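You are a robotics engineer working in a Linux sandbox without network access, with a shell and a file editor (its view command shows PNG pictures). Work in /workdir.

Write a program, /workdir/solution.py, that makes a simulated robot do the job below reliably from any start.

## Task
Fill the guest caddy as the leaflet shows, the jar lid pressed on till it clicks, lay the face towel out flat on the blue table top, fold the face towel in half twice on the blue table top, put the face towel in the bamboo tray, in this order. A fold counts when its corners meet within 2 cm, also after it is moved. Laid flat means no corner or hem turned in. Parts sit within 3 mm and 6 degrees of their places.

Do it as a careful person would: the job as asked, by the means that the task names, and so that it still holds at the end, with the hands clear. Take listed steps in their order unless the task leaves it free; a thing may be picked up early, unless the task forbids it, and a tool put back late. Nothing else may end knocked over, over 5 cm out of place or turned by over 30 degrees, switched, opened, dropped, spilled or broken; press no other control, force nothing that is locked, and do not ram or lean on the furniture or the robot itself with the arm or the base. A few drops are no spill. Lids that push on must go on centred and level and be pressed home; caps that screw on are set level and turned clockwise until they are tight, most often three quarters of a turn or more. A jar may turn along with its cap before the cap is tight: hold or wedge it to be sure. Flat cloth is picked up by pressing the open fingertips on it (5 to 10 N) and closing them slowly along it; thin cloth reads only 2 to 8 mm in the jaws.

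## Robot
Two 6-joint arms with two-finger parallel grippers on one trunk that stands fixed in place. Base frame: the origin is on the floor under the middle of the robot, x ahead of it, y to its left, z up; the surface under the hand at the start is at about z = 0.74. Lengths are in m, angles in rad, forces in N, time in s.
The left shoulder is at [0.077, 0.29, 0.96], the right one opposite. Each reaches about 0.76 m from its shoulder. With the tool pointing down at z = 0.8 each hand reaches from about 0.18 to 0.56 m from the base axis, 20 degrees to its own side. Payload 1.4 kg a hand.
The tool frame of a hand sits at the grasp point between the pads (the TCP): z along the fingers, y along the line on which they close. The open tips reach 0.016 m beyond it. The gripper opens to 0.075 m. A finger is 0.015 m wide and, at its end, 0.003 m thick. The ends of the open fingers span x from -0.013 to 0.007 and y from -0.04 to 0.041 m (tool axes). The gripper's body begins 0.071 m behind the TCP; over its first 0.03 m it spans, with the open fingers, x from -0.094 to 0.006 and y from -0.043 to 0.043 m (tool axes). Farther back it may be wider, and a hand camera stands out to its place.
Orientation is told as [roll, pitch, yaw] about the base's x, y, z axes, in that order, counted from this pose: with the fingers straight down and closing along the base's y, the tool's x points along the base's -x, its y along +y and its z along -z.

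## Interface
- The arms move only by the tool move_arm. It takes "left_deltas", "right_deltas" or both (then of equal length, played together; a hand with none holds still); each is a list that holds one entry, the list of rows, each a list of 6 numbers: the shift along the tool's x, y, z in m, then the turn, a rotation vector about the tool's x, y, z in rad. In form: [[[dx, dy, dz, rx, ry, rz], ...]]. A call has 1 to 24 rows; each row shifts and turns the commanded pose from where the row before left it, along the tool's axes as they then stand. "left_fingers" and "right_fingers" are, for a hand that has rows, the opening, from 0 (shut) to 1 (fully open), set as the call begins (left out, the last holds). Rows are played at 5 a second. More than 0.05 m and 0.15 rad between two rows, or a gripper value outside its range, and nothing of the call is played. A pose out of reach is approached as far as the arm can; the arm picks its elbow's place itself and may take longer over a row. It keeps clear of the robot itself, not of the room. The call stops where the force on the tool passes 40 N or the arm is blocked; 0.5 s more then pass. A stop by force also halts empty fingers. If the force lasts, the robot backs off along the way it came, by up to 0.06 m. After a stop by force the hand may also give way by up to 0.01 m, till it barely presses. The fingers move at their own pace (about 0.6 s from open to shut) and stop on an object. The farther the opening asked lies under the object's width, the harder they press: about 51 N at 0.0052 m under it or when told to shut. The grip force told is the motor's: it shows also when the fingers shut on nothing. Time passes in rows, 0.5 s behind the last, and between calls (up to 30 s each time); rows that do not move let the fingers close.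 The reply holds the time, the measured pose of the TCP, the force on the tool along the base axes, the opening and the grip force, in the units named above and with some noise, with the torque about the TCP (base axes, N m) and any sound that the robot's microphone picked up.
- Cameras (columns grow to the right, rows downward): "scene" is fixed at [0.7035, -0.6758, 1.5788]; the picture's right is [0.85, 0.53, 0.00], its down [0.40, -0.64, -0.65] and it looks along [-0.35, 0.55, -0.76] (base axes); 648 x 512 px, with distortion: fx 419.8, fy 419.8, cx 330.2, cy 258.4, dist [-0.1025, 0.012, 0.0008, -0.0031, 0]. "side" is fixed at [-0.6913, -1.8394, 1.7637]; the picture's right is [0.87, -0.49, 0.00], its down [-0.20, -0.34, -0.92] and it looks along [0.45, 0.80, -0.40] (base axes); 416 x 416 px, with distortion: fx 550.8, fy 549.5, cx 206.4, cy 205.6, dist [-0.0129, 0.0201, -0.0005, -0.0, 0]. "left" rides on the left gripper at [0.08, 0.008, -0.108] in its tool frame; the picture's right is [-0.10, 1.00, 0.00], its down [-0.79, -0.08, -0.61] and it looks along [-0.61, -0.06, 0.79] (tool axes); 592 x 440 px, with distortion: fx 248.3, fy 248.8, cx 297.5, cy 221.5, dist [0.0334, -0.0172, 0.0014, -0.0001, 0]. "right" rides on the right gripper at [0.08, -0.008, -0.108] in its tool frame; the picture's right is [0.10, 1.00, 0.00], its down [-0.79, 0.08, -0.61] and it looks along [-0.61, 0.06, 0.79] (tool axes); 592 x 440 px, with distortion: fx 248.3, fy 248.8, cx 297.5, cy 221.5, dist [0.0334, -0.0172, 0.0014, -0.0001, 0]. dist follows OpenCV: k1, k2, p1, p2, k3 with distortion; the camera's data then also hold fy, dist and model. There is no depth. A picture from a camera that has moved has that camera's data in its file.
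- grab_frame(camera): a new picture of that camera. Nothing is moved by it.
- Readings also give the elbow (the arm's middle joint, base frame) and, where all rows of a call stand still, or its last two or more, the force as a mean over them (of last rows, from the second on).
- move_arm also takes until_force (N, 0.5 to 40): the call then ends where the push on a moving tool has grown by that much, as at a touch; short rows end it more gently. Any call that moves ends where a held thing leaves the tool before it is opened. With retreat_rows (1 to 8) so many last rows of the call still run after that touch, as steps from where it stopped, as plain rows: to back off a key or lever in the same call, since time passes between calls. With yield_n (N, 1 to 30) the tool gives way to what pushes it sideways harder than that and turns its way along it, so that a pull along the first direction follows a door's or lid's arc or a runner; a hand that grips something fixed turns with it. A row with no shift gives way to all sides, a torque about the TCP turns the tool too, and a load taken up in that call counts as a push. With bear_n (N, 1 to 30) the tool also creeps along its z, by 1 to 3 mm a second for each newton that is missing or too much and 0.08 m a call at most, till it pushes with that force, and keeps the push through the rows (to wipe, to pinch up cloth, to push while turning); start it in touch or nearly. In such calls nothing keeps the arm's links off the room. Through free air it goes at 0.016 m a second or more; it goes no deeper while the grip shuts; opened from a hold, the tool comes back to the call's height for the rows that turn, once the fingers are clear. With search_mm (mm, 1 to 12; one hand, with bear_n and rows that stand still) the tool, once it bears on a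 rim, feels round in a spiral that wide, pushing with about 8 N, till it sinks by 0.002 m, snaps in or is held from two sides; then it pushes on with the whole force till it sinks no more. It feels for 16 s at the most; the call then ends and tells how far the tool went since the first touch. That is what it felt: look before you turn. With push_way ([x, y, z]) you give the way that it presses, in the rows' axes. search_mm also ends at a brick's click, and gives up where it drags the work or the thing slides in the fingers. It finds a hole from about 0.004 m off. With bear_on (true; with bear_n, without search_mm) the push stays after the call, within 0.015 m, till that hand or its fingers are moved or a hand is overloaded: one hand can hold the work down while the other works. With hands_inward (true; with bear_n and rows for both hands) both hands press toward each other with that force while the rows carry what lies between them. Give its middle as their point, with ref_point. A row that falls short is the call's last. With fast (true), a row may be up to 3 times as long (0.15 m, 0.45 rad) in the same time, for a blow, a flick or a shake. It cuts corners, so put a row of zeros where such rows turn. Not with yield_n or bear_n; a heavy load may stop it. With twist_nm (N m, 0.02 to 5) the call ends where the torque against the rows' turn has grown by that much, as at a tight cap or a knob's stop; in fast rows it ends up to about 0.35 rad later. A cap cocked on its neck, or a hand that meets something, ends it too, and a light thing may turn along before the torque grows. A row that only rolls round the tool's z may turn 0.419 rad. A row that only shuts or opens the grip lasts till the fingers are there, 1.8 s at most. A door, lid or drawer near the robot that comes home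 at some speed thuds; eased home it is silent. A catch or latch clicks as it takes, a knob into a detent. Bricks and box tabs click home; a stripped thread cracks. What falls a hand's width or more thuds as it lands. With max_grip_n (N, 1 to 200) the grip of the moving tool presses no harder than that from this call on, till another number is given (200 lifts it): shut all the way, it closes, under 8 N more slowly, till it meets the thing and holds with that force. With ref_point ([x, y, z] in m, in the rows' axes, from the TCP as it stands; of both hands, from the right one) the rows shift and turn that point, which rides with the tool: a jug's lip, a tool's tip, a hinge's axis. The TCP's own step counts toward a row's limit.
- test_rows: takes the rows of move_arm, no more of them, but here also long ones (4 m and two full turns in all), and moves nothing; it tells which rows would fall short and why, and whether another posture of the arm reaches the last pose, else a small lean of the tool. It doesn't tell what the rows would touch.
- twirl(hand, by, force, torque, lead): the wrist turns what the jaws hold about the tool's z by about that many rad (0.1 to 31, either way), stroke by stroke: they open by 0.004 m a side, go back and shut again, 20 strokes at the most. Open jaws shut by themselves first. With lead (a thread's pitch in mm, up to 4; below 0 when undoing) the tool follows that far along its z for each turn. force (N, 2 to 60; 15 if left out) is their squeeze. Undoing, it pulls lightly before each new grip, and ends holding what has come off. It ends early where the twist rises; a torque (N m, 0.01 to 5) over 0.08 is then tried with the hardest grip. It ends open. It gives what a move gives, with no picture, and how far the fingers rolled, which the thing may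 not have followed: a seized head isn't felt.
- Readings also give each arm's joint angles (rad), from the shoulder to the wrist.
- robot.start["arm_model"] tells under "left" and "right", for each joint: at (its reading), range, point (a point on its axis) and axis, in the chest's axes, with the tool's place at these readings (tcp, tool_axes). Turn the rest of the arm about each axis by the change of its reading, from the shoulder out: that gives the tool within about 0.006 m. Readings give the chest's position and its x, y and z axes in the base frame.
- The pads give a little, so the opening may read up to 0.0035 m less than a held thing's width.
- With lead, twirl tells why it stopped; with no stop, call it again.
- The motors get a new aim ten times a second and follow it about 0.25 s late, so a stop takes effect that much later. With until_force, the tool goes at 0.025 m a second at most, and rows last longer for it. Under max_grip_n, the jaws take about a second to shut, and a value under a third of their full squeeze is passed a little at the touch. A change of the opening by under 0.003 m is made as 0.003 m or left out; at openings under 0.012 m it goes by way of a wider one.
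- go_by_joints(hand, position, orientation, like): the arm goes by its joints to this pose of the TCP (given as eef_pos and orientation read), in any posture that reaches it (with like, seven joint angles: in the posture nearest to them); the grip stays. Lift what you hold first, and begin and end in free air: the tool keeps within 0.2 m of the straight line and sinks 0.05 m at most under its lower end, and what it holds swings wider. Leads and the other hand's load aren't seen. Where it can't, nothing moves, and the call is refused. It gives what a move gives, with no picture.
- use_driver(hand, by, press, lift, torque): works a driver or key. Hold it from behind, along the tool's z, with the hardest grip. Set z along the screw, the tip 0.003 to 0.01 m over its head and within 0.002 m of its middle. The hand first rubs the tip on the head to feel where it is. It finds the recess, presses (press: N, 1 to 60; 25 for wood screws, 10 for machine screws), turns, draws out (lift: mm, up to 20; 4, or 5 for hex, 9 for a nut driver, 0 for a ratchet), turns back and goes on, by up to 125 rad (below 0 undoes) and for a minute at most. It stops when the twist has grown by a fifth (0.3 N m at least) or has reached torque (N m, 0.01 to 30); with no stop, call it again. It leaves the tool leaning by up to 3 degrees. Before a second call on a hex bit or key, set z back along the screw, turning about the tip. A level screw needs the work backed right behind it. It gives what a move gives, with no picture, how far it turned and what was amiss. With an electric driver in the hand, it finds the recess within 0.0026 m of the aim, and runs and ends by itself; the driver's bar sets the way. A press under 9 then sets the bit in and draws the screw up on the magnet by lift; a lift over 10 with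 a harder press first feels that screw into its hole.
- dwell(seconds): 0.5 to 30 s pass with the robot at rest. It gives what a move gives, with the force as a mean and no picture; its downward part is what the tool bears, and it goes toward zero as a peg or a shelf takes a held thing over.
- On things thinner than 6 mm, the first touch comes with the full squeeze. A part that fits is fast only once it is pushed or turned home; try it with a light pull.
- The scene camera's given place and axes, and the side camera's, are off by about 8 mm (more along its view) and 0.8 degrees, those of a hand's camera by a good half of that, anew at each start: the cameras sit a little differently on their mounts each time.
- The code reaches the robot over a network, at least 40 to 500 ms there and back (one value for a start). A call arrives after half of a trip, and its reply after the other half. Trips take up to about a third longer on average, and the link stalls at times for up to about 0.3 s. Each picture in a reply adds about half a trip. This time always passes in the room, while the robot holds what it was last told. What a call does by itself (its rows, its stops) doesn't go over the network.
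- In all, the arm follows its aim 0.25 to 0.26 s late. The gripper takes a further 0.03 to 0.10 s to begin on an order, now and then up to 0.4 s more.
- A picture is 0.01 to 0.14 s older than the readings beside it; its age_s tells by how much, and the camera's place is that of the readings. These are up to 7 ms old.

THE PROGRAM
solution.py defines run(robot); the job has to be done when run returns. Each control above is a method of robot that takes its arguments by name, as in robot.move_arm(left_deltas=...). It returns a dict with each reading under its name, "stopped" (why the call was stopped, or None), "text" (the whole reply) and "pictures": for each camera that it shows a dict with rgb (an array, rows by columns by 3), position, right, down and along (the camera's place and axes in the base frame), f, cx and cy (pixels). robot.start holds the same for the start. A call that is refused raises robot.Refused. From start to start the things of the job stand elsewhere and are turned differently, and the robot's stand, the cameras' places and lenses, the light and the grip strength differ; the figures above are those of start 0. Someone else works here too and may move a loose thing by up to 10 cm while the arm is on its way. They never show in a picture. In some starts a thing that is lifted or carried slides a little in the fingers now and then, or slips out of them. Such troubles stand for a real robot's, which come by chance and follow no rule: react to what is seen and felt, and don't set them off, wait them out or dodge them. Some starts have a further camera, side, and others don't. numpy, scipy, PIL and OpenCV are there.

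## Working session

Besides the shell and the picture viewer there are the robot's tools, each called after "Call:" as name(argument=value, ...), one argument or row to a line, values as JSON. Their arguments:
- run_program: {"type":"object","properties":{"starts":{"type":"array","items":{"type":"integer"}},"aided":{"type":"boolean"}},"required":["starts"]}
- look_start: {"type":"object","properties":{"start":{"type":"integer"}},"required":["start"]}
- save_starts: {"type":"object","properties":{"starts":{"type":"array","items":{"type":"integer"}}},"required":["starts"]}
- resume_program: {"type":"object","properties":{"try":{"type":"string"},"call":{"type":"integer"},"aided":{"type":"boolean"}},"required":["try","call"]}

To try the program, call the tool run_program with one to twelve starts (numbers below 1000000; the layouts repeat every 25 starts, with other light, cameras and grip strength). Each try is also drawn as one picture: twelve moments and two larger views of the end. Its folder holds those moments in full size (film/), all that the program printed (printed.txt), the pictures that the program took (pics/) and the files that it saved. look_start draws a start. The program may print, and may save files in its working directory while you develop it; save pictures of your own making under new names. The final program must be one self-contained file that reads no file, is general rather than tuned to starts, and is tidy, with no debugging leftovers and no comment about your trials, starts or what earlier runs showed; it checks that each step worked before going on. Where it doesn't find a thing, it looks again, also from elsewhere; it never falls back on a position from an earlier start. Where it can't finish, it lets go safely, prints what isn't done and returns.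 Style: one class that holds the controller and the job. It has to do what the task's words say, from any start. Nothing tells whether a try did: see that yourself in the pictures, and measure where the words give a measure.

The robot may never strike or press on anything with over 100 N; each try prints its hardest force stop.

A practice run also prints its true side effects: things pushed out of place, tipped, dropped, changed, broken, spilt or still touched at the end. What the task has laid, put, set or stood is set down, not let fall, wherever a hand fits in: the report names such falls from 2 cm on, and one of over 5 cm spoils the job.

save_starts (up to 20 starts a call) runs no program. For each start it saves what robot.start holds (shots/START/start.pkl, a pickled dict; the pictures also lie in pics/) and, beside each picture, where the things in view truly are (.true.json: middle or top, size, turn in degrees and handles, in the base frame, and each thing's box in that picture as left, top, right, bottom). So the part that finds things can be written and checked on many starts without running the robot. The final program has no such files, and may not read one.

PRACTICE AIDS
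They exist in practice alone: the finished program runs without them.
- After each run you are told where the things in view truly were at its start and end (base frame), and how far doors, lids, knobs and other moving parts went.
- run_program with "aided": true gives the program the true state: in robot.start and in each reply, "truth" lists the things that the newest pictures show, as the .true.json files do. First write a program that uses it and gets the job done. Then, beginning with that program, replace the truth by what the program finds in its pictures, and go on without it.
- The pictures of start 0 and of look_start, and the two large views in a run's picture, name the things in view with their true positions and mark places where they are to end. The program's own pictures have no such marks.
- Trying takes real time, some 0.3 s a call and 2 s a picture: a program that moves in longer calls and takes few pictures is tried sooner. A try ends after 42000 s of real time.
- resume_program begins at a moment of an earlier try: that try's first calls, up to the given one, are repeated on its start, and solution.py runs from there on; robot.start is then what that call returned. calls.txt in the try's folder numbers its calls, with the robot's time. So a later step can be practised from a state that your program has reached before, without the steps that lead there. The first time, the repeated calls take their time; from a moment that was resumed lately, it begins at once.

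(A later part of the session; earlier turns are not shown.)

```bash
cd /workdir && cat > dev/x13.py <<'EOF'
def main(robot):
    J = resumed(robot); rel(J, 'half'); hand = ARGS.get('hand', 'right'); J.park(OTHER[hand])
    for k, (along, inset, press, opening, pitch, slow) in enumerate(ARGS['tests']):
        q = strip_truth(J)
        if norm(q[0] - q[1]) > norm(q[1] - q[2]): q = np.roll(q, -1 if (q[0] - q[1])[0] > 0 else 1, 0)
        if q[0][1] < q[1][1]: q = np.roll(q, 2, 0)
        c = corners_of(q); a, b = (c[1], c[2]) if hand == 'right' else (c[0], c[3])
        s = ridge_spot(J, hand, a, b, inset, along, pitch=pitch)
        pose = tip_at(s.tip, CLOTH, tool_axes(s.yaw, s.pitch))
        if k == 0: J.travel({hand: raised(pose, 0.05)}, opening)
        J.go(hand, raised(pose, 0.03), step=0.02, opening=opening); J.settle(hand, raised(pose, 0.03), 0.0015, 2)
        f0 = J.force(hand)
        J.go(hand, pose, step=0.008, press=press, rest=2)
        z = J.tip(hand)[2] - TABLE; f1 = J.force(hand)
        if slow: J.grip({hand: 0.0}, max_grip_n=slow, rows=8); w0 = J.reading[hand + '_opening']
        else: w0 = 0
        J.grip({hand: 0.0}, max_grip_n=50.0)
        log('TEST', (along, inset, press, opening, pitch, slow), 'z', mm(z), mm(J.tip(hand)[2] - TABLE), 'dF', (f1 - f0)[2].round(1), 'JAWS', mm(w0), mm(J.reading[hand + '_opening']))
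        if k in ARGS.get('look', ()): J.look(hand)
        J.grip({hand: opening}, rows=4, max_grip_n=50.0)
        J.go(hand, raised(pose, 0.03), step=0.012); rel(J, 'free')
run = tapped(main)
EOF
python dev/rs.py 037_start1 166 x13.py "ARGS=dict(look=range(20),tests=[(0,.017,8,.042,.62,0),(0,.017,8,.042,.62,0),(-.06,.024,8,.042,.62,0),(-.06,.024,14,.042,.62,0),(.05,.01,8,.042,.62,0),(.05,.01,5,.042,.62,0),(-.03,.017,8,.042,.62,6),(0.03,.017,8,.055,.62,0),(0,.017,14,.042,.62,0),(0,.024,20,.042,.62,0)])" && cat dev/lg.sh dev/hp.py dev/snaps.sh
```

```text
#!/bin/bash
# lg.sh RUN pattern width starts...
r=$1; pat=$2; w=$3; shift 3
for d in /workdir/runs/${r}_start*; do s=${d##*start}; if [ $# -gt 0 ] && [[ ! " $* " =~ " $s " ]]; then continue; fi; echo "== $s"; grep -E "$pat" $d/log.txt | sed 's/array//g; s/np.float64//g; s/, /,/g' | cut -c1-$w; done
# hp.py RUN_start cols scale: hand pictures taken with the fingers nearly shut
from lib import *
C=run_log(sys.argv[1].replace('_','_start'))['calls']; ims=[];labs=[]; last=None; rd=None; lim=float(sys.argv[4]) if len(sys.argv)>4 else .015
for i,(n,k,r) in enumerate(C):
    if 'left_opening' in r: rd=r; last=None
    if n=='grab_frame' and k['camera'] in HANDS and rd and rd[k['camera']+'_opening']<lim and last!=k['camera']:
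        last=k['camera']; ims.append(bgr(r['pictures'][last])); labs.append(f'{i+1} {last}')
montage(ims,int(sys.argv[2]),'view/a.png',float(sys.argv[3]),[220,100,380,290],labs)
#!/bin/bash
# snaps.sh RUN_start [regex] [cols] [size]: scene crops at each logged snapshot
cd /workdir; r=${1/_/_start}
a=$(grep -E "^\[[0-9]+ [0-9]+\] (${2:-pinched|hang|up|top|over|landing|laid|free|end}) \[\[" runs/$r/log.txt | sed -E "s/^\[([0-9]+) .*/$1:\1/")
python dev/t_sc.py ${3:-4} ${4:-300} $a $5
```

Call:
resume_program(
  try="037_start1",
  call=166,
  aided=true,
)

```text
start 1: the program ran to its end; ended at 400 s after 95 calls; force stops 0; side effects: none; picture: runs/040_start1/film.png
truly, at the start (base frame, m): tooth mug middle [0.414, 0.314, 0.782], turned -97.0 degrees; balm jar middle [0.301, 0.327, 0.767], turned -106.0 degrees; soap dish middle [0.385, 0.088, 0.753], turned -152.0 degrees; lotion bottle middle [0.445, 0.168, 0.784], turned -90.0 degrees; guest soap middle [0.39, 0.394, 0.751], turned -112.0 degrees; jar lid middle [0.341, 0.194, 0.747], turned -49.0 degrees; face towel middle [0.511, -0.2, 0.762], its own corners [[0.58, -0.107, 0.743], [0.553, -0.245, 0.743], [0.546, -0.296, 0.744], [0.394, -0.121, 0.749]], 31% lying open; blue table top top [0.63, -0.12, 0.74], turned -90.0 degrees; bamboo tray top [0.455, -0.47, 0.745], turned -90.0 degrees; guest caddy middle [0.53, 0.19, 0.751], turned -90.0 degrees; bamboo tray middle [0.455, -0.47, 0.751], turned -90.0 degrees
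truly, at the end (base frame, m): tooth mug middle [0.414, 0.314, 0.782], turned -97.0 degrees; balm jar middle [0.301, 0.327, 0.767], turned -106.0 degrees; soap dish middle [0.385, 0.088, 0.753], turned -152.0 degrees; lotion bottle middle [0.445, 0.168, 0.784], turned -90.0 degrees; guest soap middle [0.39, 0.394, 0.751], turned -112.0 degrees; jar lid middle [0.341, 0.194, 0.747], turned -49.0 degrees; face towel middle [0.423, -0.15, 0.747], its own corners [[0.562, -0.21, 0.743], [0.31, -0.248, 0.744], [0.297, -0.242, 0.745], [0.573, -0.186, 0.748]], 50% lying open; blue table top top [0.63, -0.12, 0.74], turned -90.0 degrees; bamboo tray top [0.455, -0.47, 0.745], turned -90.0 degrees; bamboo tray middle [0.455, -0.47, 0.751], turned -90.0 degrees; guest caddy middle [0.53, 0.19, 0.751], turned -90.0 degrees
```

```bash
cd /workdir && dev/lg.sh 040 'TEST|free|half|Trace|Error' 200; python dev/hp.py 040_1 5 1.6
```

```text
== 1
[167 0] half [[581,-168,749],[303,-231,743],[296,-223,743],[577,-164,744]] open 0.5 near [6,11,11,6] wide 290 [74.9,74.9] []
[173 290] TEST (0,0.017,8,0.042,0.62,0) z 9.2 9.0 dF 12.0 JAWS 0 6.2
[177 293] free [[575,-178,750],[307,-238,743],[299,-230,743],[572,-173,744]] open 0.5 near [6,11,11,6] wide 281 [74.9,42.1] [[432,-177,771]]
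[183 302] TEST (0,0.017,8,0.042,0.62,0) z 9.9 10.2 dF 14.2 JAWS 0 3.9
[187 305] free [[572,-184,750],[305,-237,743],[295,-230,745],[567,-180,744]] open 0.51 near [6,12,12,6] wide 281 [74.9,41.7] [[432,-186,772]]
[192 313] TEST (-0.06,0.024,8,0.042,0.62,0) z 10.0 10.3 dF 17.3 JAWS 0 8.2
[196 316] free [[572,-183,750],[308,-240,744],[301,-236,743],[567,-180,744]] open 0.51 near [6,8,8,6] wide 276 [74.9,42.5] [[366,-194,774]]
[202 325] TEST (-0.06,0.024,14,0.042,0.62,0) z 9.7 10.0 dF 20.6 JAWS 0 7.0
[206 328] free [[567,-186,749],[310,-238,748],[303,-237,743],[566,-182,744]] open 0.5 near [4,7,7,4] wide 269 [74.9,42.1] [[373,-196,774]]
[211 337] TEST (0.05,0.01,8,0.042,0.62,0) z 10.7 10.8 dF 12.6 JAWS 0 2.7
[215 341] free [[565,-190,749],[308,-240,747],[302,-238,743],[567,-184,744]] open 0.5 near [6,6,6,6] wide 270 [74.9,41.7] [[482,-189,770]]
[220 348] TEST (0.05,0.01,5,0.042,0.62,0) z 9.5 9.4 dF 9.8 JAWS 0 3.5
[224 352] free [[572,-188,749],[309,-241,747],[303,-239,743],[574,-180,744]] open 0.51 near [8,6,6,8] wide 277 [74.9,41.7] [[481,-193,771]]
[230 362] TEST (-0.03,0.017,8,0.042,0.62,6) z 9.1 9.5 dF 14.7 JAWS 16.0 3.9
[234 365] free [[559,-206,743],[306,-242,745],[296,-238,743],[574,-183,748]] open 0.51 near [27,11,11,27] wide 283 [74.9,41.7] [[405,-200,775]]
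[239 373] TEST (0.03,0.017,8,0.055,0.62,0) z 10.2 10.0 dF 12.5 JAWS 0 12.1
[243 377] free [[559,-207,743],[310,-245,744],[303,-241,743],[573,-183,748]] open 0.5 near [28,8,8,28] wide 276 [74.9,55.4] [[459,-194,772]]
[248 385] TEST (0,0.017,14,0.042,0.62,0) z 8.8 8.6 dF 19.3 JAWS 0 4.7
[252 388] free [[559,-211,743],[301,-245,744],[294,-240,743],[571,-188,748]] open 0.51 near [26,9,9,26] wide 282 [74.9,41.7] [[434,-199,773]]
[257 396] TEST (0,0.024,20,0.042,0.62,0) z 8.9 8.9 dF 28.1 JAWS 0 4.3
[261 400] free [[562,-210,743],[310,-248,744],[297,-242,745],[573,-186,748]] open 0.5 near [26,14,14,26] wide 282 [74.9,42.1] [[427,-195,773]]
```

View /workdir/view/a.png

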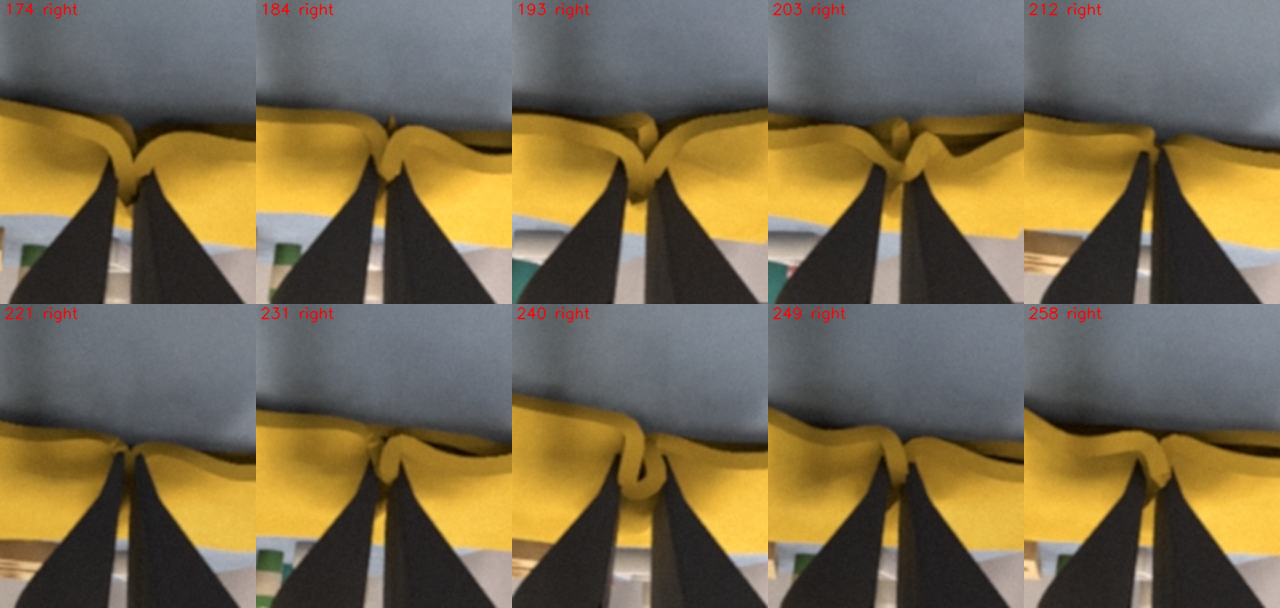

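```bash
cd /workdir && cat >> dev/xr.py <<'EOF'
def foldC(J, q, crease, sign, open1=0.045, open2=0.06, press=6.0, press2=3.0, inset1=0.012, inset2=0.025, bias=0.0, pitch=0.62, lift=0.05, inward=0.0, z2=0.008, stop=False, **k):
    if norm(q[0] - q[1]) > norm(q[1] - q[2]): q = np.roll(q, -1 if (q[0] - q[1])[0] > 0 else 1, 0)
    if q[0][1] < q[1][1]: q = np.roll(q, 2, 0)
    c = corners_of(q); log('strip', im(q)); hem = OTHER[crease]; ins = {crease: inset1, hem: inset2}
    spots = {'left': ridge_spot(J, 'left', c[0], c[3], ins['left'], -sign * bias, pitch=pitch), 'right': ridge_spot(J, 'right', c[1], c[2], ins['right'], -sign * bias, pitch=pitch)}
    J.travel({h: J.aloft(h, [at(s.tip[:2], CLOTH + 0.06)], [(s.yaw, s.pitch)])[0] for h, s in spots.items()}, open1)
    J.grip({hem: open2}, rows=1)
    s = spots[crease]; ridge_pinch(J, {crease: s}, open1, press)
    J.go(crease, tip_at(s.tip[:2] + inward * s.inward, CLOTH + lift, tool_axes(s.yaw, s.pitch)), step=0.008); snap(J, 'up'); J.look(hem); J.look(crease)
    s = spots[hem]; pose = tip_at(s.tip, TABLE + z2, tool_axes(s.yaw, s.pitch))
    J.go(hem, raised(pose, 0.04), step=0.02); J.settle(hem, raised(pose, 0.04)); J.go(hem, pose, step=0.008, press=press2, rest=1); J.look(hem)
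    J.grip({hem: 0.0}, max_grip_n=50.0); snap(J, 'pinched'); J.look(hem)
    J.go(hem, raised(pose, lift), step=0.008); J.look(hem)
    if not stop: ridge_lay(J, spots, q.mean(0), 0.0, sign, **k)
EOF
cat > dev/x12.py <<'EOF'
def main(robot):
    J = resumed(robot); rel(J, 'half'); way = np.array([1.0, 0.0])
    if 'twist' in ARGS:
        q = strip_truth(J); twist(J, 'right', q.mean(0), np.array([0.43, -0.12]), **ARGS['twist']); J.park('right'); J.look('right')
    if 'fold' in ARGS:
        q = strip_truth(J); way = unit(q[3] - q[0]); foldC(J, q, **ARGS['fold']); layers(J, 'QUARTER', way)
        J.park(*HANDS); J.look('right'); snap(J, 'end')
    if 'move' in ARGS:
        t = tw(J); c = np.array(J.robot.thing('face towel')['centre'][:2]); box = np.array(J.robot.thing('face towel')['corners'])[:, :2]; log('box', im(box))
        way = np.array(ARGS.get('way', way)); near = box[np.argsort(box @ way)[:2]]
        transferA(J, near.mean(0), way, **ARGS['move']); J.park('right'); snap(J, 'end')
run = tapped(main)
EOF
cat > dev/hp.py <<'EOF'
# hp.py RUN_start cols scale [max opening] [crop]: hand pictures taken with the fingers nearly shut
from lib import *
C=run_log(sys.argv[1].replace('_','_start'))['calls']; ims=[];labs=[]; last=None; rd=None; lim=float(sys.argv[4]) if len(sys.argv)>4 else .015
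crop=eval(sys.argv[5]) if len(sys.argv)>5 else [220,100,380,290]
for i,(n,k,r) in enumerate(C):
    if 'left_opening' in r: rd=r; last=None
    if n=='grab_frame' and k['camera'] in HANDS and rd and rd[k['camera']+'_opening']<lim and last!=k['camera']:
        last=k['camera']; ims.append(bgr(r['pictures'][last])); labs.append(f'{i+1} {last}')
montage(ims,int(sys.argv[2]),'view/a.png',float(sys.argv[3]),crop,labs)
EOF
cat dev/stack.py; python dev/rs.py 037_start1 166 x12.py "ARGS=dict(fold=dict(crease='left',sign=-1,roll=.75,low=.025,length=.13))"
```

```text
import cv2,numpy as np
a,b=[cv2.imread(f'/workdir/view/{n}.png') for n in 'ba']; w=max(a.shape[1],b.shape[1])
cv2.imwrite('/workdir/view/a.png',np.vstack([np.pad(x,((0,0),(0,w-x.shape[1]),(0,0))) for x in (a,b)]))
```

Call:
resume_program(
  try="037_start1",
  call=166,
  aided=true,
)

```text
start 1: the program ran to its end; ended at 336 s after 41 calls; force stops 0; side effects: none; picture: runs/041_start1/film.png
truly, at the start (base frame, m): tooth mug middle [0.414, 0.314, 0.782], turned -97.0 degrees; balm jar middle [0.301, 0.327, 0.767], turned -106.0 degrees; soap dish middle [0.385, 0.088, 0.753], turned -152.0 degrees; lotion bottle middle [0.445, 0.168, 0.784], turned -90.0 degrees; guest soap middle [0.39, 0.394, 0.751], turned -112.0 degrees; jar lid middle [0.341, 0.194, 0.747], turned -49.0 degrees; face towel middle [0.511, -0.2, 0.762], its own corners [[0.58, -0.107, 0.743], [0.553, -0.245, 0.743], [0.546, -0.296, 0.744], [0.394, -0.121, 0.749]], 31% lying open; blue table top top [0.63, -0.12, 0.74], turned -90.0 degrees; bamboo tray top [0.455, -0.47, 0.745], turned -90.0 degrees; guest caddy middle [0.53, 0.19, 0.751], turned -90.0 degrees; bamboo tray middle [0.455, -0.47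, 0.751], turned -90.0 degrees
truly, at the end (base frame, m): tooth mug middle [0.414, 0.314, 0.782], turned -97.0 degrees; balm jar middle [0.301, 0.327, 0.767], turned -106.0 degrees; soap dish middle [0.385, 0.088, 0.753], turned -152.0 degrees; lotion bottle middle [0.445, 0.168, 0.784], turned -90.0 degrees; guest soap middle [0.39, 0.394, 0.751], turned -112.0 degrees; jar lid middle [0.341, 0.194, 0.747], turned -49.0 degrees; face towel middle [0.409, -0.131, 0.754], its own corners [[0.5, -0.169, 0.757], [0.447, -0.201, 0.743], [0.493, -0.184, 0.743], [0.496, -0.177, 0.758]], 28% lying open; blue table top top [0.63, -0.12, 0.74], turned -90.0 degrees; bamboo tray top [0.455, -0.47, 0.745], turned -90.0 degrees; bamboo tray middle [0.455, -0.47, 0.751], turned -90.0 degrees; guest caddy middle [0.53, 0.19, 0.751], turned -90.0 degrees
```

```bash
cd /workdir; cat > dev/see.sh <<'EOF'
#!/bin/bash
# see.sh RUN_start: hand pictures over scene snapshots
cd /workdir; dev/snaps.sh $1 '' ${2:-7} ${3:-190}; cp view/a.png view/b.png; python dev/hp.py $1 ${4:-6} ${5:-0.75} ${6:-0.07} "${7:-[150,50,450,330]}"; python dev/stack.py
EOF
chmod +x dev/see.sh; dev/lg.sh 041 'up|pinched|LAYERS|TROUBLE|STOP|Error' 200; dev/see.sh 041_1
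```

```text
== 1
[177 293] pinched [[578,-158,749],[300,-223,744],[293,-216,743],[577,-155,743]] open 0.47 near [3,10,10,3] wide 291 [5.5,59.7] [[410,-74,743]]
[180 296] up [[571,-143,750],[304,-210,744],[297,-203,743],[572,-140,744]] open 0.42 near [3,10,10,3] wide 282 [5.1,59.7] [[411,-71,789]]
[190 306] pinched [[561,-152,750],[329,-212,747],[317,-208,748],[561,-150,744]] open 0.4 near [2,13,13,2] wide 251 [5.1,6.6] [[413,-71,791],[432,-170,750]]
[204 329] QUARTER LAYERS along [19,-40,9,13] across [10,-10,-3,3] z [17,3,3,18] wide 62
```

View /workdir/view/a.png

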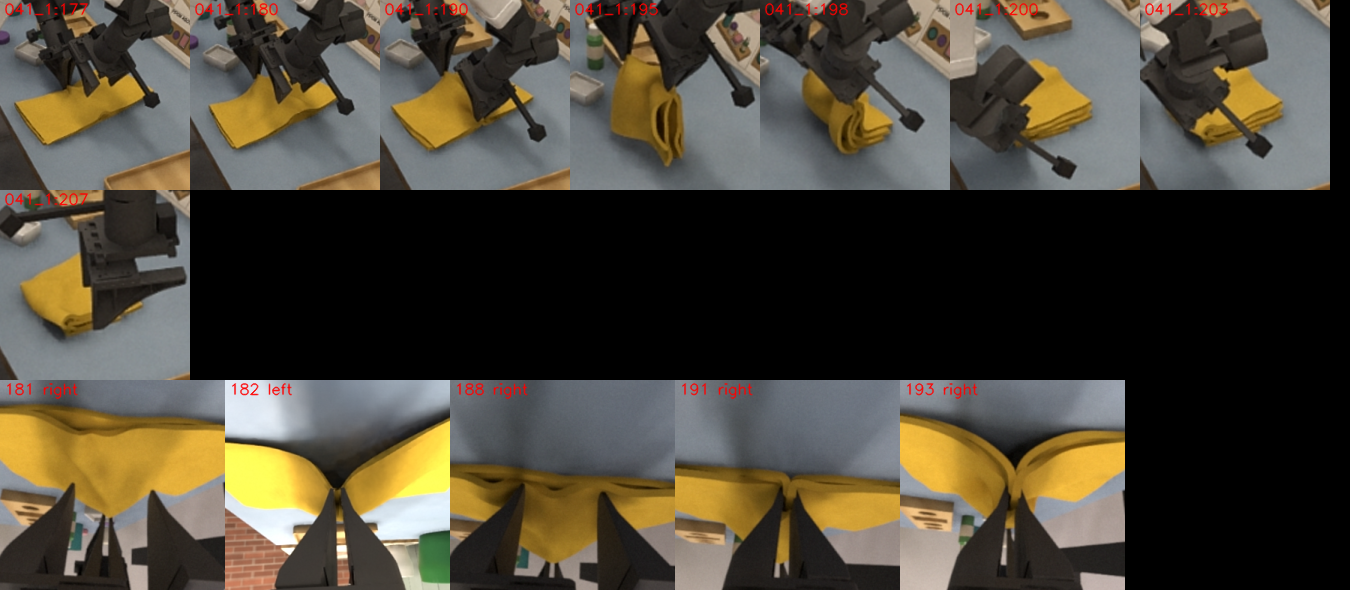

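```bash
cd /workdir && dev/lg.sh 041 'hang|landing|laid|free|end' 200; dev/snaps.sh 041_1 'hang|landing|laid|free' 4 335; cat dev/t_sc.py
```

```text
== 1
[195 312] hang [[464,-172,767],[419,-204,809],[425,-189,763],[456,-179,763]] open 0.13 near [11,16,16,11] wide 55 [5.1,6.6] []
[198 317] landing [[542,-163,750],[465,-192,743],[516,-184,743],[528,-178,751]] open 0.19 near [21,52,13,13] wide 82 [5.1,6.6] []
[200 321] laid [[498,-169,757],[445,-200,743],[492,-185,743],[494,-177,758]] open 0.26 near [9,49,8,8] wide 61 [5.1,6.6] [[345,-96,764],[364,-195,764]]
[203 329] free [[500,-169,757],[447,-201,743],[493,-184,743],[496,-177,758]] open 0.28 near [9,49,8,8] wide 62 [30.0,30.4] []
[207 335] end [[500,-169,757],[447,-201,743],[493,-184,743],[496,-177,758]] open 0.28 near [9,49,8,8] wide 62 [74.9,74.9] []
# t_sc.py cols size RUN_start:call ... : crops of the last scene (or cam) picture at or before a call, centred on the towel, with true corners
from lib import *
cols,size=int(sys.argv[1]),int(sys.argv[2]); ims=[];labs=[];C={}
for a in sys.argv[3:]:
    r,n,cam=(a.split(':')+['scene'])[:3]; r=r.replace('_','_start')
    if r not in C: C[r]=run_log(r)['calls']
    rr=next(x[2] for x in C[r][int(n)-1::-1] if x[0]=='grab_frame' and x[1]['camera']==cam); v=make_view(rr['pictures'][cam]); t=towel_truth(rr)
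    px=project(v,np.array(t['own_corners'])); c=np.array(t.get('centre') or t['middle']); m=project(v,c); s=size/max(np.ptp(px,axis=0).max()*1.25+50,0.3*v.matrix[0,0]/norm(c-v.place))
    M=np.array([[s,0,size/2-s*m[0]],[0,s,size/2-s*m[1]]]); o=cv2.warpAffine(bgr(rr['pictures'][cam]),M,(size,size),flags=cv2.INTER_CUBIC)
    if os.environ.get('MK'):
      for i,p in enumerate(px*s+M[:,2]): dots(o,p,1,(0,0,255),2); cv2.putText(o,str(i),tuple((p+4).astype(int).tolist()),0,.5,(0,0,255),1)
    ims.append(o); labs.append(a)
montage(ims,cols,'view/a.png',1.0,None,labs)
```

View /workdir/view/a.png

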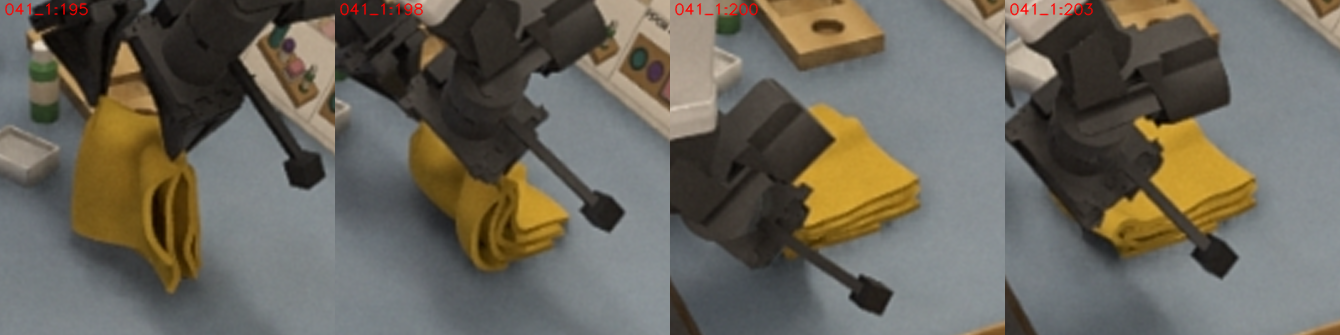

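```bash
cd /workdir && cat > dev/x14.py <<'EOF'
def main(robot):
    J = resumed(robot); rel(J, 'half'); hand = 'right'; J.park('left')
    for k, (along, roll, opening, pin, depth, wig, press) in enumerate(ARGS['tests']):
        q = strip_truth(J)
        if norm(q[0] - q[1]) > norm(q[1] - q[2]): q = np.roll(q, -1 if (q[0] - q[1])[0] > 0 else 1, 0)
        if q[0][1] < q[1][1]: q = np.roll(q, 2, 0)
        al = unit(q[2] - q[1]); way = turned_left(al); edge = (q[1] + q[2]) / 2 + along * al
        yaw = heading(al); sg = np.sign(way @ yawed(yaw)[:2, 1])
        def P(o, far, z=0.0, side=0.0): return low_pose(edge + far * way + side * al, TABLE + z, yaw, ARGS.get('pitch', 0.0), sg * roll, max(o, 0.004))
        if pin:
            pp = tip_at(edge + pin * way, TABLE + 0.008, tool_axes(yaw, 0.2, -sg * 0.45))
            J.travel({'left': raised(pp, 0.05)}, 0.0); J.go('left', pp, step=0.01, press=3.0, rest=1)
        if k == 0: J.travel({hand: P(opening, -0.015, 0.05)}, opening)
        J.go(hand, P(opening, -0.015, 0.015), step=0.02, opening=opening); J.settle(hand, P(opening, -0.015, 0.015))
        J.go(hand, P(opening, -0.015, 0.0015), step=0.008, press=press, rest=1)
        def tell(tag):
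            p, ax = J.pose(hand); w = J.reading[hand + '_opening']; t = p + ax @ (TIP + [0, -sg * w / 2, 0])
            log(tag, 'low tip', im([(t[:2] - edge) @ way, t[2] - TABLE]), 'jaws', mm(w), 'F', J.force(hand).round(0).tolist()); J.look(hand)
        tell('down')
        def slide(poses, **o):
            qs = J.route(hand, poses, [1] * len(poses))[1:]
            J.play({hand: [q + J.give(hand, q, -press * UP + 3.0 * at(way, 0)) for q in qs]}, **o)
        n = 12; slide([P(opening, -0.015 + (depth + 0.015) * (i + 1) / n, 0.0015, wig * (-1) ** (i // 2) * (i < n - 1)) for i in range(n)]); tell('in'); snap(J, 'laid')
        slide([P(0.0, depth, 0.0015)] * 4, fingers={hand: 0.0}, max_grip_n=50.0); tell('shut')
        J.go(hand, P(0.0, depth + 0.005, 0.04), step=0.01); tell('lifted'); snap(J, 'up')
        J.go(hand, P(0.0, depth - 0.01, 0.006), step=0.01); J.grip({hand: 0.02}, rows=2)
        J.go(hand, P(0.02, -0.025, 0.006), P(0.02, -0.025, 0.03), step=0.012); rel(J, 'free')
        if pin: J.go('left', raised(pp, 0.06), step=0.02)
run = tapped(main)
EOF
python dev/rs.py 037_start1 166 x14.py "ARGS=dict(tests=[(0,1.0,.03,0,.022,0,2),(-.03,1.0,.03,.11,.022,0,2),(.04,.85,.03,.11,.022,.006,2)])"
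```

```text
(no output)
```

Call:
resume_program(
  try="037_start1",
  call=166,
  aided=true,
)

```text
start 1: the program ran to its end; ended at 356 s after 64 calls; force stops 0; side effects: none; picture: runs/042_start1/film.png
truly, at the start (base frame, m): tooth mug middle [0.414, 0.314, 0.782], turned -97.0 degrees; balm jar middle [0.301, 0.327, 0.767], turned -106.0 degrees; soap dish middle [0.385, 0.088, 0.753], turned -152.0 degrees; lotion bottle middle [0.445, 0.168, 0.784], turned -90.0 degrees; guest soap middle [0.39, 0.394, 0.751], turned -112.0 degrees; jar lid middle [0.341, 0.194, 0.747], turned -49.0 degrees; face towel middle [0.511, -0.2, 0.762], its own corners [[0.58, -0.107, 0.743], [0.553, -0.245, 0.743], [0.546, -0.296, 0.744], [0.394, -0.121, 0.749]], 31% lying open; blue table top top [0.63, -0.12, 0.74], turned -90.0 degrees; bamboo tray top [0.455, -0.47, 0.745], turned -90.0 degrees; guest caddy middle [0.53, 0.19, 0.751], turned -90.0 degrees; bamboo tray middle [0.455, -0.47, 0.751], turned -90.0 degrees
truly, at the end (base frame, m): tooth mug middle [0.414, 0.314, 0.782], turned -97.0 degrees; balm jar middle [0.301, 0.327, 0.767], turned -106.0 degrees; soap dish middle [0.385, 0.088, 0.753], turned -152.0 degrees; lotion bottle middle [0.445, 0.168, 0.784], turned -90.0 degrees; guest soap middle [0.39, 0.394, 0.751], turned -112.0 degrees; jar lid middle [0.341, 0.194, 0.747], turned -49.0 degrees; face towel middle [0.426, -0.127, 0.747], its own corners [[0.572, -0.18, 0.748], [0.309, -0.227, 0.743], [0.299, -0.219, 0.745], [0.565, -0.173, 0.743]], 50% lying open; blue table top top [0.63, -0.12, 0.74], turned -90.0 degrees; bamboo tray top [0.455, -0.47, 0.745], turned -90.0 degrees; bamboo tray middle [0.455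, -0.47, 0.751], turned -90.0 degrees; guest caddy middle [0.53, 0.19, 0.751], turned -90.0 degrees; leaflet middle [0.778, 0.103, 0.873], turned -85.0 degrees
```

```bash
cd /workdir; dev/lg.sh 042 'low tip|free|TROUBLE|STOP|Error' 200; dev/see.sh 042_1 7 190 6 0.9 0.07 "[170,80,420,300]"
```

```text
== 1
[174 287] down low tip [-14,6] jaws 29.3 F [-4.0,1.0,4.0]
[176 291] in low tip [15,4] jaws 29.3 F [5.0,-5.0,2.0]
[179 293] shut low tip [31,6] jaws 2.7 F [-3.0,-0.0,4.0]
[181 295] lifted low tip [30,39] jaws 2.3 F [10.0,-2.0,-4.0]
[187 301] free [[575,-168,750],[307,-227,743],[299,-219,744],[574,-163,744]] open 0.51 near [5,11,11,5] wide 281 [74.9,20.7] [[438,-214,772]]
[194 314] down low tip [-15,3] jaws 29.3 F [-3.0,1.0,4.0]
[196 318] in low tip [17,4] jaws 29.3 F [5.0,-7.0,2.0]
[199 320] shut low tip [25,5] jaws 11.3 F [-3.0,-0.0,3.0]
[201 322] lifted low tip [27,35] jaws 11.3 F [5.0,-2.0,-4.0]
[207 328] free [[576,-168,750],[309,-227,743],[299,-219,745],[575,-162,744]] open 0.51 near [6,13,13,6] wide 282 [0.0,20.3] [[389,-96,748],[413,-218,776]]
[216 341] down low tip [-15,3] jaws 30.0 F [-6.0,0.0,5.0]
[218 344] in low tip [25,4] jaws 30.4 F [-4.0,-1.0,2.0]
[221 347] shut low tip [34,9] jaws 5.9 F [-2.0,-0.0,3.0]
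[223 349] lifted low tip [32,35] jaws 5.9 F [-2.0,1.0,-2.0]
[229 354] free [[572,-180,748],[309,-227,743],[299,-219,745],[565,-173,743]] open 0.5 near [10,13,13,10] wide 276 [0.0,19.9] [[459,-81,748],[478,-202,768]]
```

View /workdir/view/a.png

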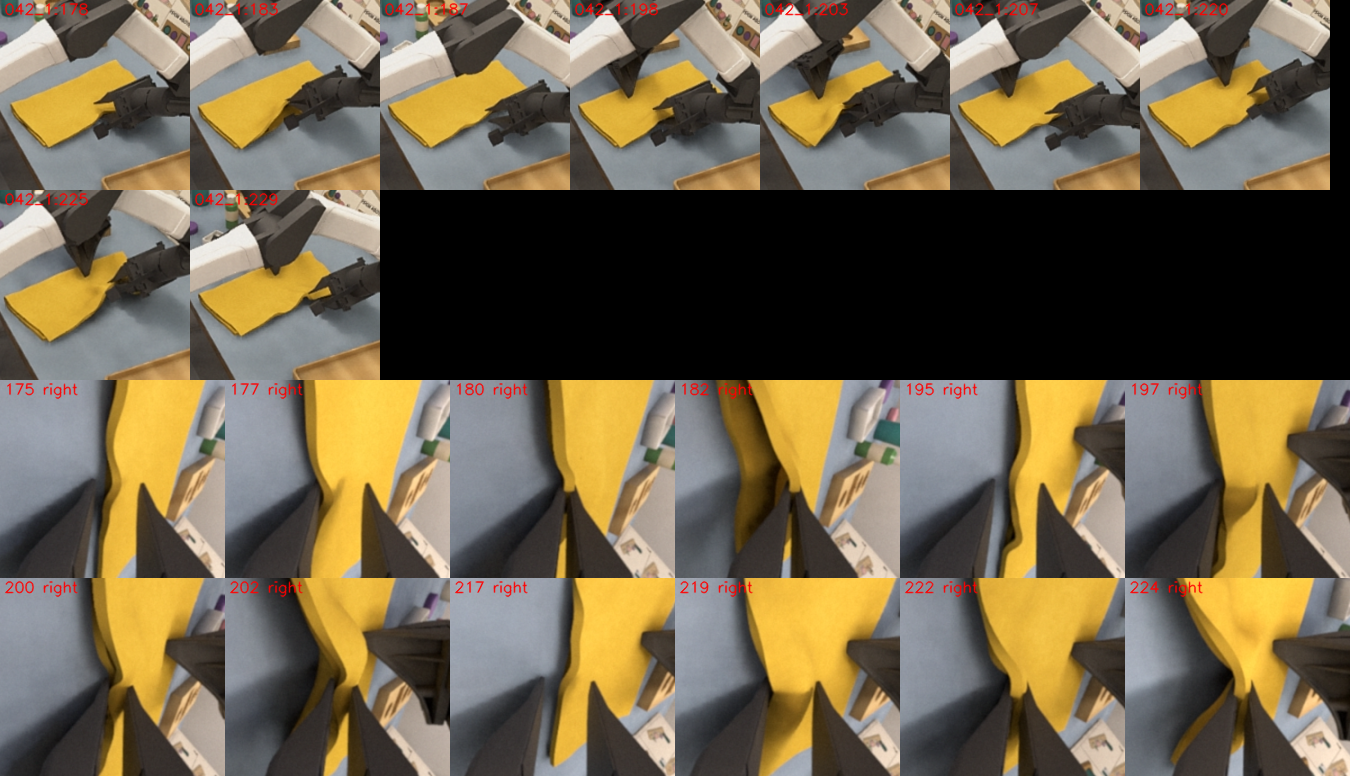

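```bash
cd /workdir && cat >> dev/xr.py <<'EOF'
def foldD(J, q, sign, stages=((.075, .035), (.075, 0.0)), press=6.0, inset=0.02, bias=0.0, pitch=0.62, hem='left', stop=False, **k):
    if norm(q[0] - q[1]) > norm(q[1] - q[2]): q = np.roll(q, -1 if (q[0] - q[1])[0] > 0 else 1, 0)
    if q[0][1] < q[1][1]: q = np.roll(q, 2, 0)
    c = corners_of(q); log('strip', im(q))
    spots = {'left': ridge_spot(J, 'left', c[0], c[3], inset, -sign * bias, pitch=pitch), 'right': ridge_spot(J, 'right', c[1], c[2], inset, -sign * bias, pitch=pitch)}
    J.travel({h: J.aloft(h, [at(s.tip[:2], CLOTH + 0.06)], [(s.yaw, s.pitch)])[0] for h, s in spots.items()}, stages[0][0])
    poses = {h: tip_at(s.tip, CLOTH, tool_axes(s.yaw, s.pitch)) for h, s in spots.items()}
    J.move({h: [raised(p, 0.03)] for h, p in poses.items()}, step=0.02)
    for h, p in poses.items(): J.settle(h, raised(p, 0.03))
    for i, (o1, o2, *z) in enumerate(stages):
        if i:
            J.move({h: [raised(p, 0.016)] for h, p in poses.items()}, step=0.008); J.grip(dict.fromkeys(spots, o1), rows=2); J.look(hem)
        if z: J.move({h: [raised(p, z[0])] for h, p in poses.items()}, step=0.008)
        else: J.move({h: [p] for h, p in poses.items()}, step=0.008, press=press, rest=1)
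        J.grip(dict.fromkeys(spots, o2), max_grip_n=50.0); snap(J, 'pinched'); J.look(hem)
    J.move({h: [raised(p, 0.04)] for h, p in poses.items()}, step=0.008); J.look(hem)
    if not stop: ridge_lay(J, spots, q.mean(0), 0.0, sign, **k)
EOF
sed -i 's/foldC(J, q, \*\*ARGS/globals()[ARGS.get("f", "foldD")](J, q, **ARGS/' dev/x12.py; python - <<'EOF'
import pickle
print(sorted(pickle.load(open('/workdir/runs/039_start1/states.pkl','rb'))))
EOF
grep -n "" runs/039_start1/calls.txt | sed -n '160,172p' | cut -c1-120
```

```text
[167, 193, 196, 202]
160:160 267.1 s move_arm
161:161 269.6 s move_arm
162:162 274.3 s move_arm
163:163 274.5 s grab_frame
164:164 276.4 s move_arm
165:165 276.6 s grab_frame
166:166 280.5 s move_arm
167:167 280.7 s grab_frame
168:168 281.1 s grab_frame
169:169 286.0 s move_arm
170:170 287.1 s move_arm
171:171 288.0 s move_arm
172:172 288.9 s move_arm
```

```bash
cd /workdir && python dev/rs.py 039_start1 166 x12.py "ARGS=dict(fold=dict(sign=-1,roll=.75,low=.025,length=.115))"
```

```text
(no output)
```

Call:
resume_program(
  try="039_start1",
  call=166,
  aided=true,
)

```text
start 1: the program ran to its end; ended at 333 s after 35 calls; force stops 0; side effects: none; picture: runs/043_start1/film.png
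truly, at the start (base frame, m): tooth mug middle [0.414, 0.314, 0.782], turned -97.0 degrees; balm jar middle [0.301, 0.327, 0.767], turned -106.0 degrees; soap dish middle [0.385, 0.088, 0.753], turned -152.0 degrees; lotion bottle middle [0.445, 0.168, 0.784], turned -90.0 degrees; guest soap middle [0.39, 0.394, 0.751], turned -112.0 degrees; jar lid middle [0.341, 0.194, 0.747], turned -49.0 degrees; face towel middle [0.511, -0.2, 0.762], its own corners [[0.58, -0.107, 0.743], [0.553, -0.245, 0.743], [0.546, -0.296, 0.744], [0.394, -0.121, 0.749]], 31% lying open; blue table top top [0.63, -0.12, 0.74], turned -90.0 degrees; bamboo tray top [0.455, -0.47, 0.745], turned -90.0 degrees; guest caddy middle [0.53, 0.19, 0.751], turned -90.0 degrees; bamboo tray middle [0.455, -0.47, 0.751], turned -90.0 degrees
truly, at the end (base frame, m): tooth mug middle [0.414, 0.314, 0.782], turned -97.0 degrees; balm jar middle [0.301, 0.327, 0.767], turned -106.0 degrees; soap dish middle [0.385, 0.088, 0.753], turned -152.0 degrees; lotion bottle middle [0.445, 0.168, 0.784], turned -90.0 degrees; guest soap middle [0.39, 0.394, 0.751], turned -112.0 degrees; jar lid middle [0.341, 0.194, 0.747], turned -49.0 degrees; face towel middle [0.384, -0.119, 0.754], its own corners [[0.44, -0.055, 0.743], [0.454, -0.047, 0.752], [0.465, -0.056, 0.751], [0.458, -0.067, 0.743]], 28% lying open; blue table top top [0.63, -0.12, 0.74], turned -90.0 degrees; bamboo tray top [0.455, -0.47, 0.745], turned -90.0 degrees; bamboo tray middle [0.455, -0.47, 0.751], turned -90.0 degrees; guest caddy middle [0.53, 0.19, 0.751], turned -90.0 degrees
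```

```bash
cd /workdir; dev/lg.sh 043 'half|pinched|hang|laid|LAYERS|TROUBLE|STOP|Error' 200; dev/see.sh 043_1 7 190 6 0.9 0.08 "[170,80,420,300]"
```

```text
== 1
[167 0] half [[282,-54,749],[574,-53,743],[577,-66,743],[284,-59,743]] open 0.51 near [5,13,13,5] wide 295 [74.9,74.9] []
[177 296] pinched [[303,-55,749],[554,-51,743],[558,-62,743],[305,-58,743]] open 0.44 near [4,12,12,4] wide 255 [33.9,34.3] [[432,-82,749],[424,-177,749]]
[184 305] pinched [[335,-58,750],[522,-53,744],[529,-60,743],[337,-61,744]] open 0.33 near [4,10,10,4] wide 194 [12.9,9.4] [[434,-86,749],[431,-174,749]]
[189 311] hang [[407,-58,785],[432,-52,799],[431,-58,775],[413,-63,783]] open 0.1 near [8,6,6,8] wide 26 [11.7,9.4] []
[194 319] laid [[436,-55,743],[451,-47,751],[461,-55,750],[455,-67,743]] open 0.24 near [17,13,13,13] wide 25 [11.3,9.0] [[356,-86,765],[353,-171,762]]
[198 327] QUARTER LAYERS along [-14,0,11,4] across [1,9,0,-11] z [3,12,11,3] wide 25
```

View /workdir/view/a.png

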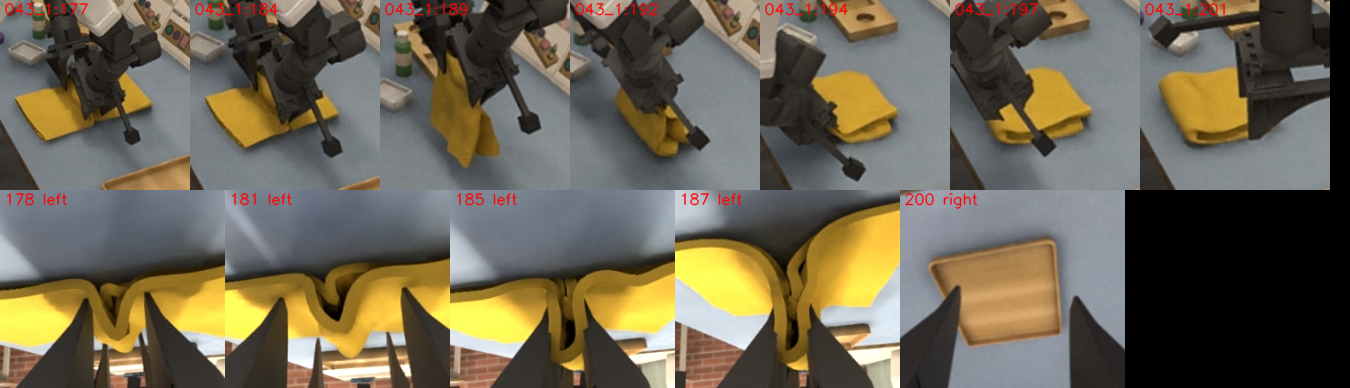

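```bash
cd /workdir; dev/snaps.sh 043_1 'hang|landing|laid|end' 4 335;  cp view/a.png view/b.png; python dev/hp.py 043_1 4 1.5 0.076 "[190,100,410,340]"; python - <<'EOF'
import cv2
a=cv2.imread('/workdir/view/a.png'); cv2.imwrite('/workdir/view/a.png',a[:360])
EOF
python dev/stack.py
```

```text
(no output)
```

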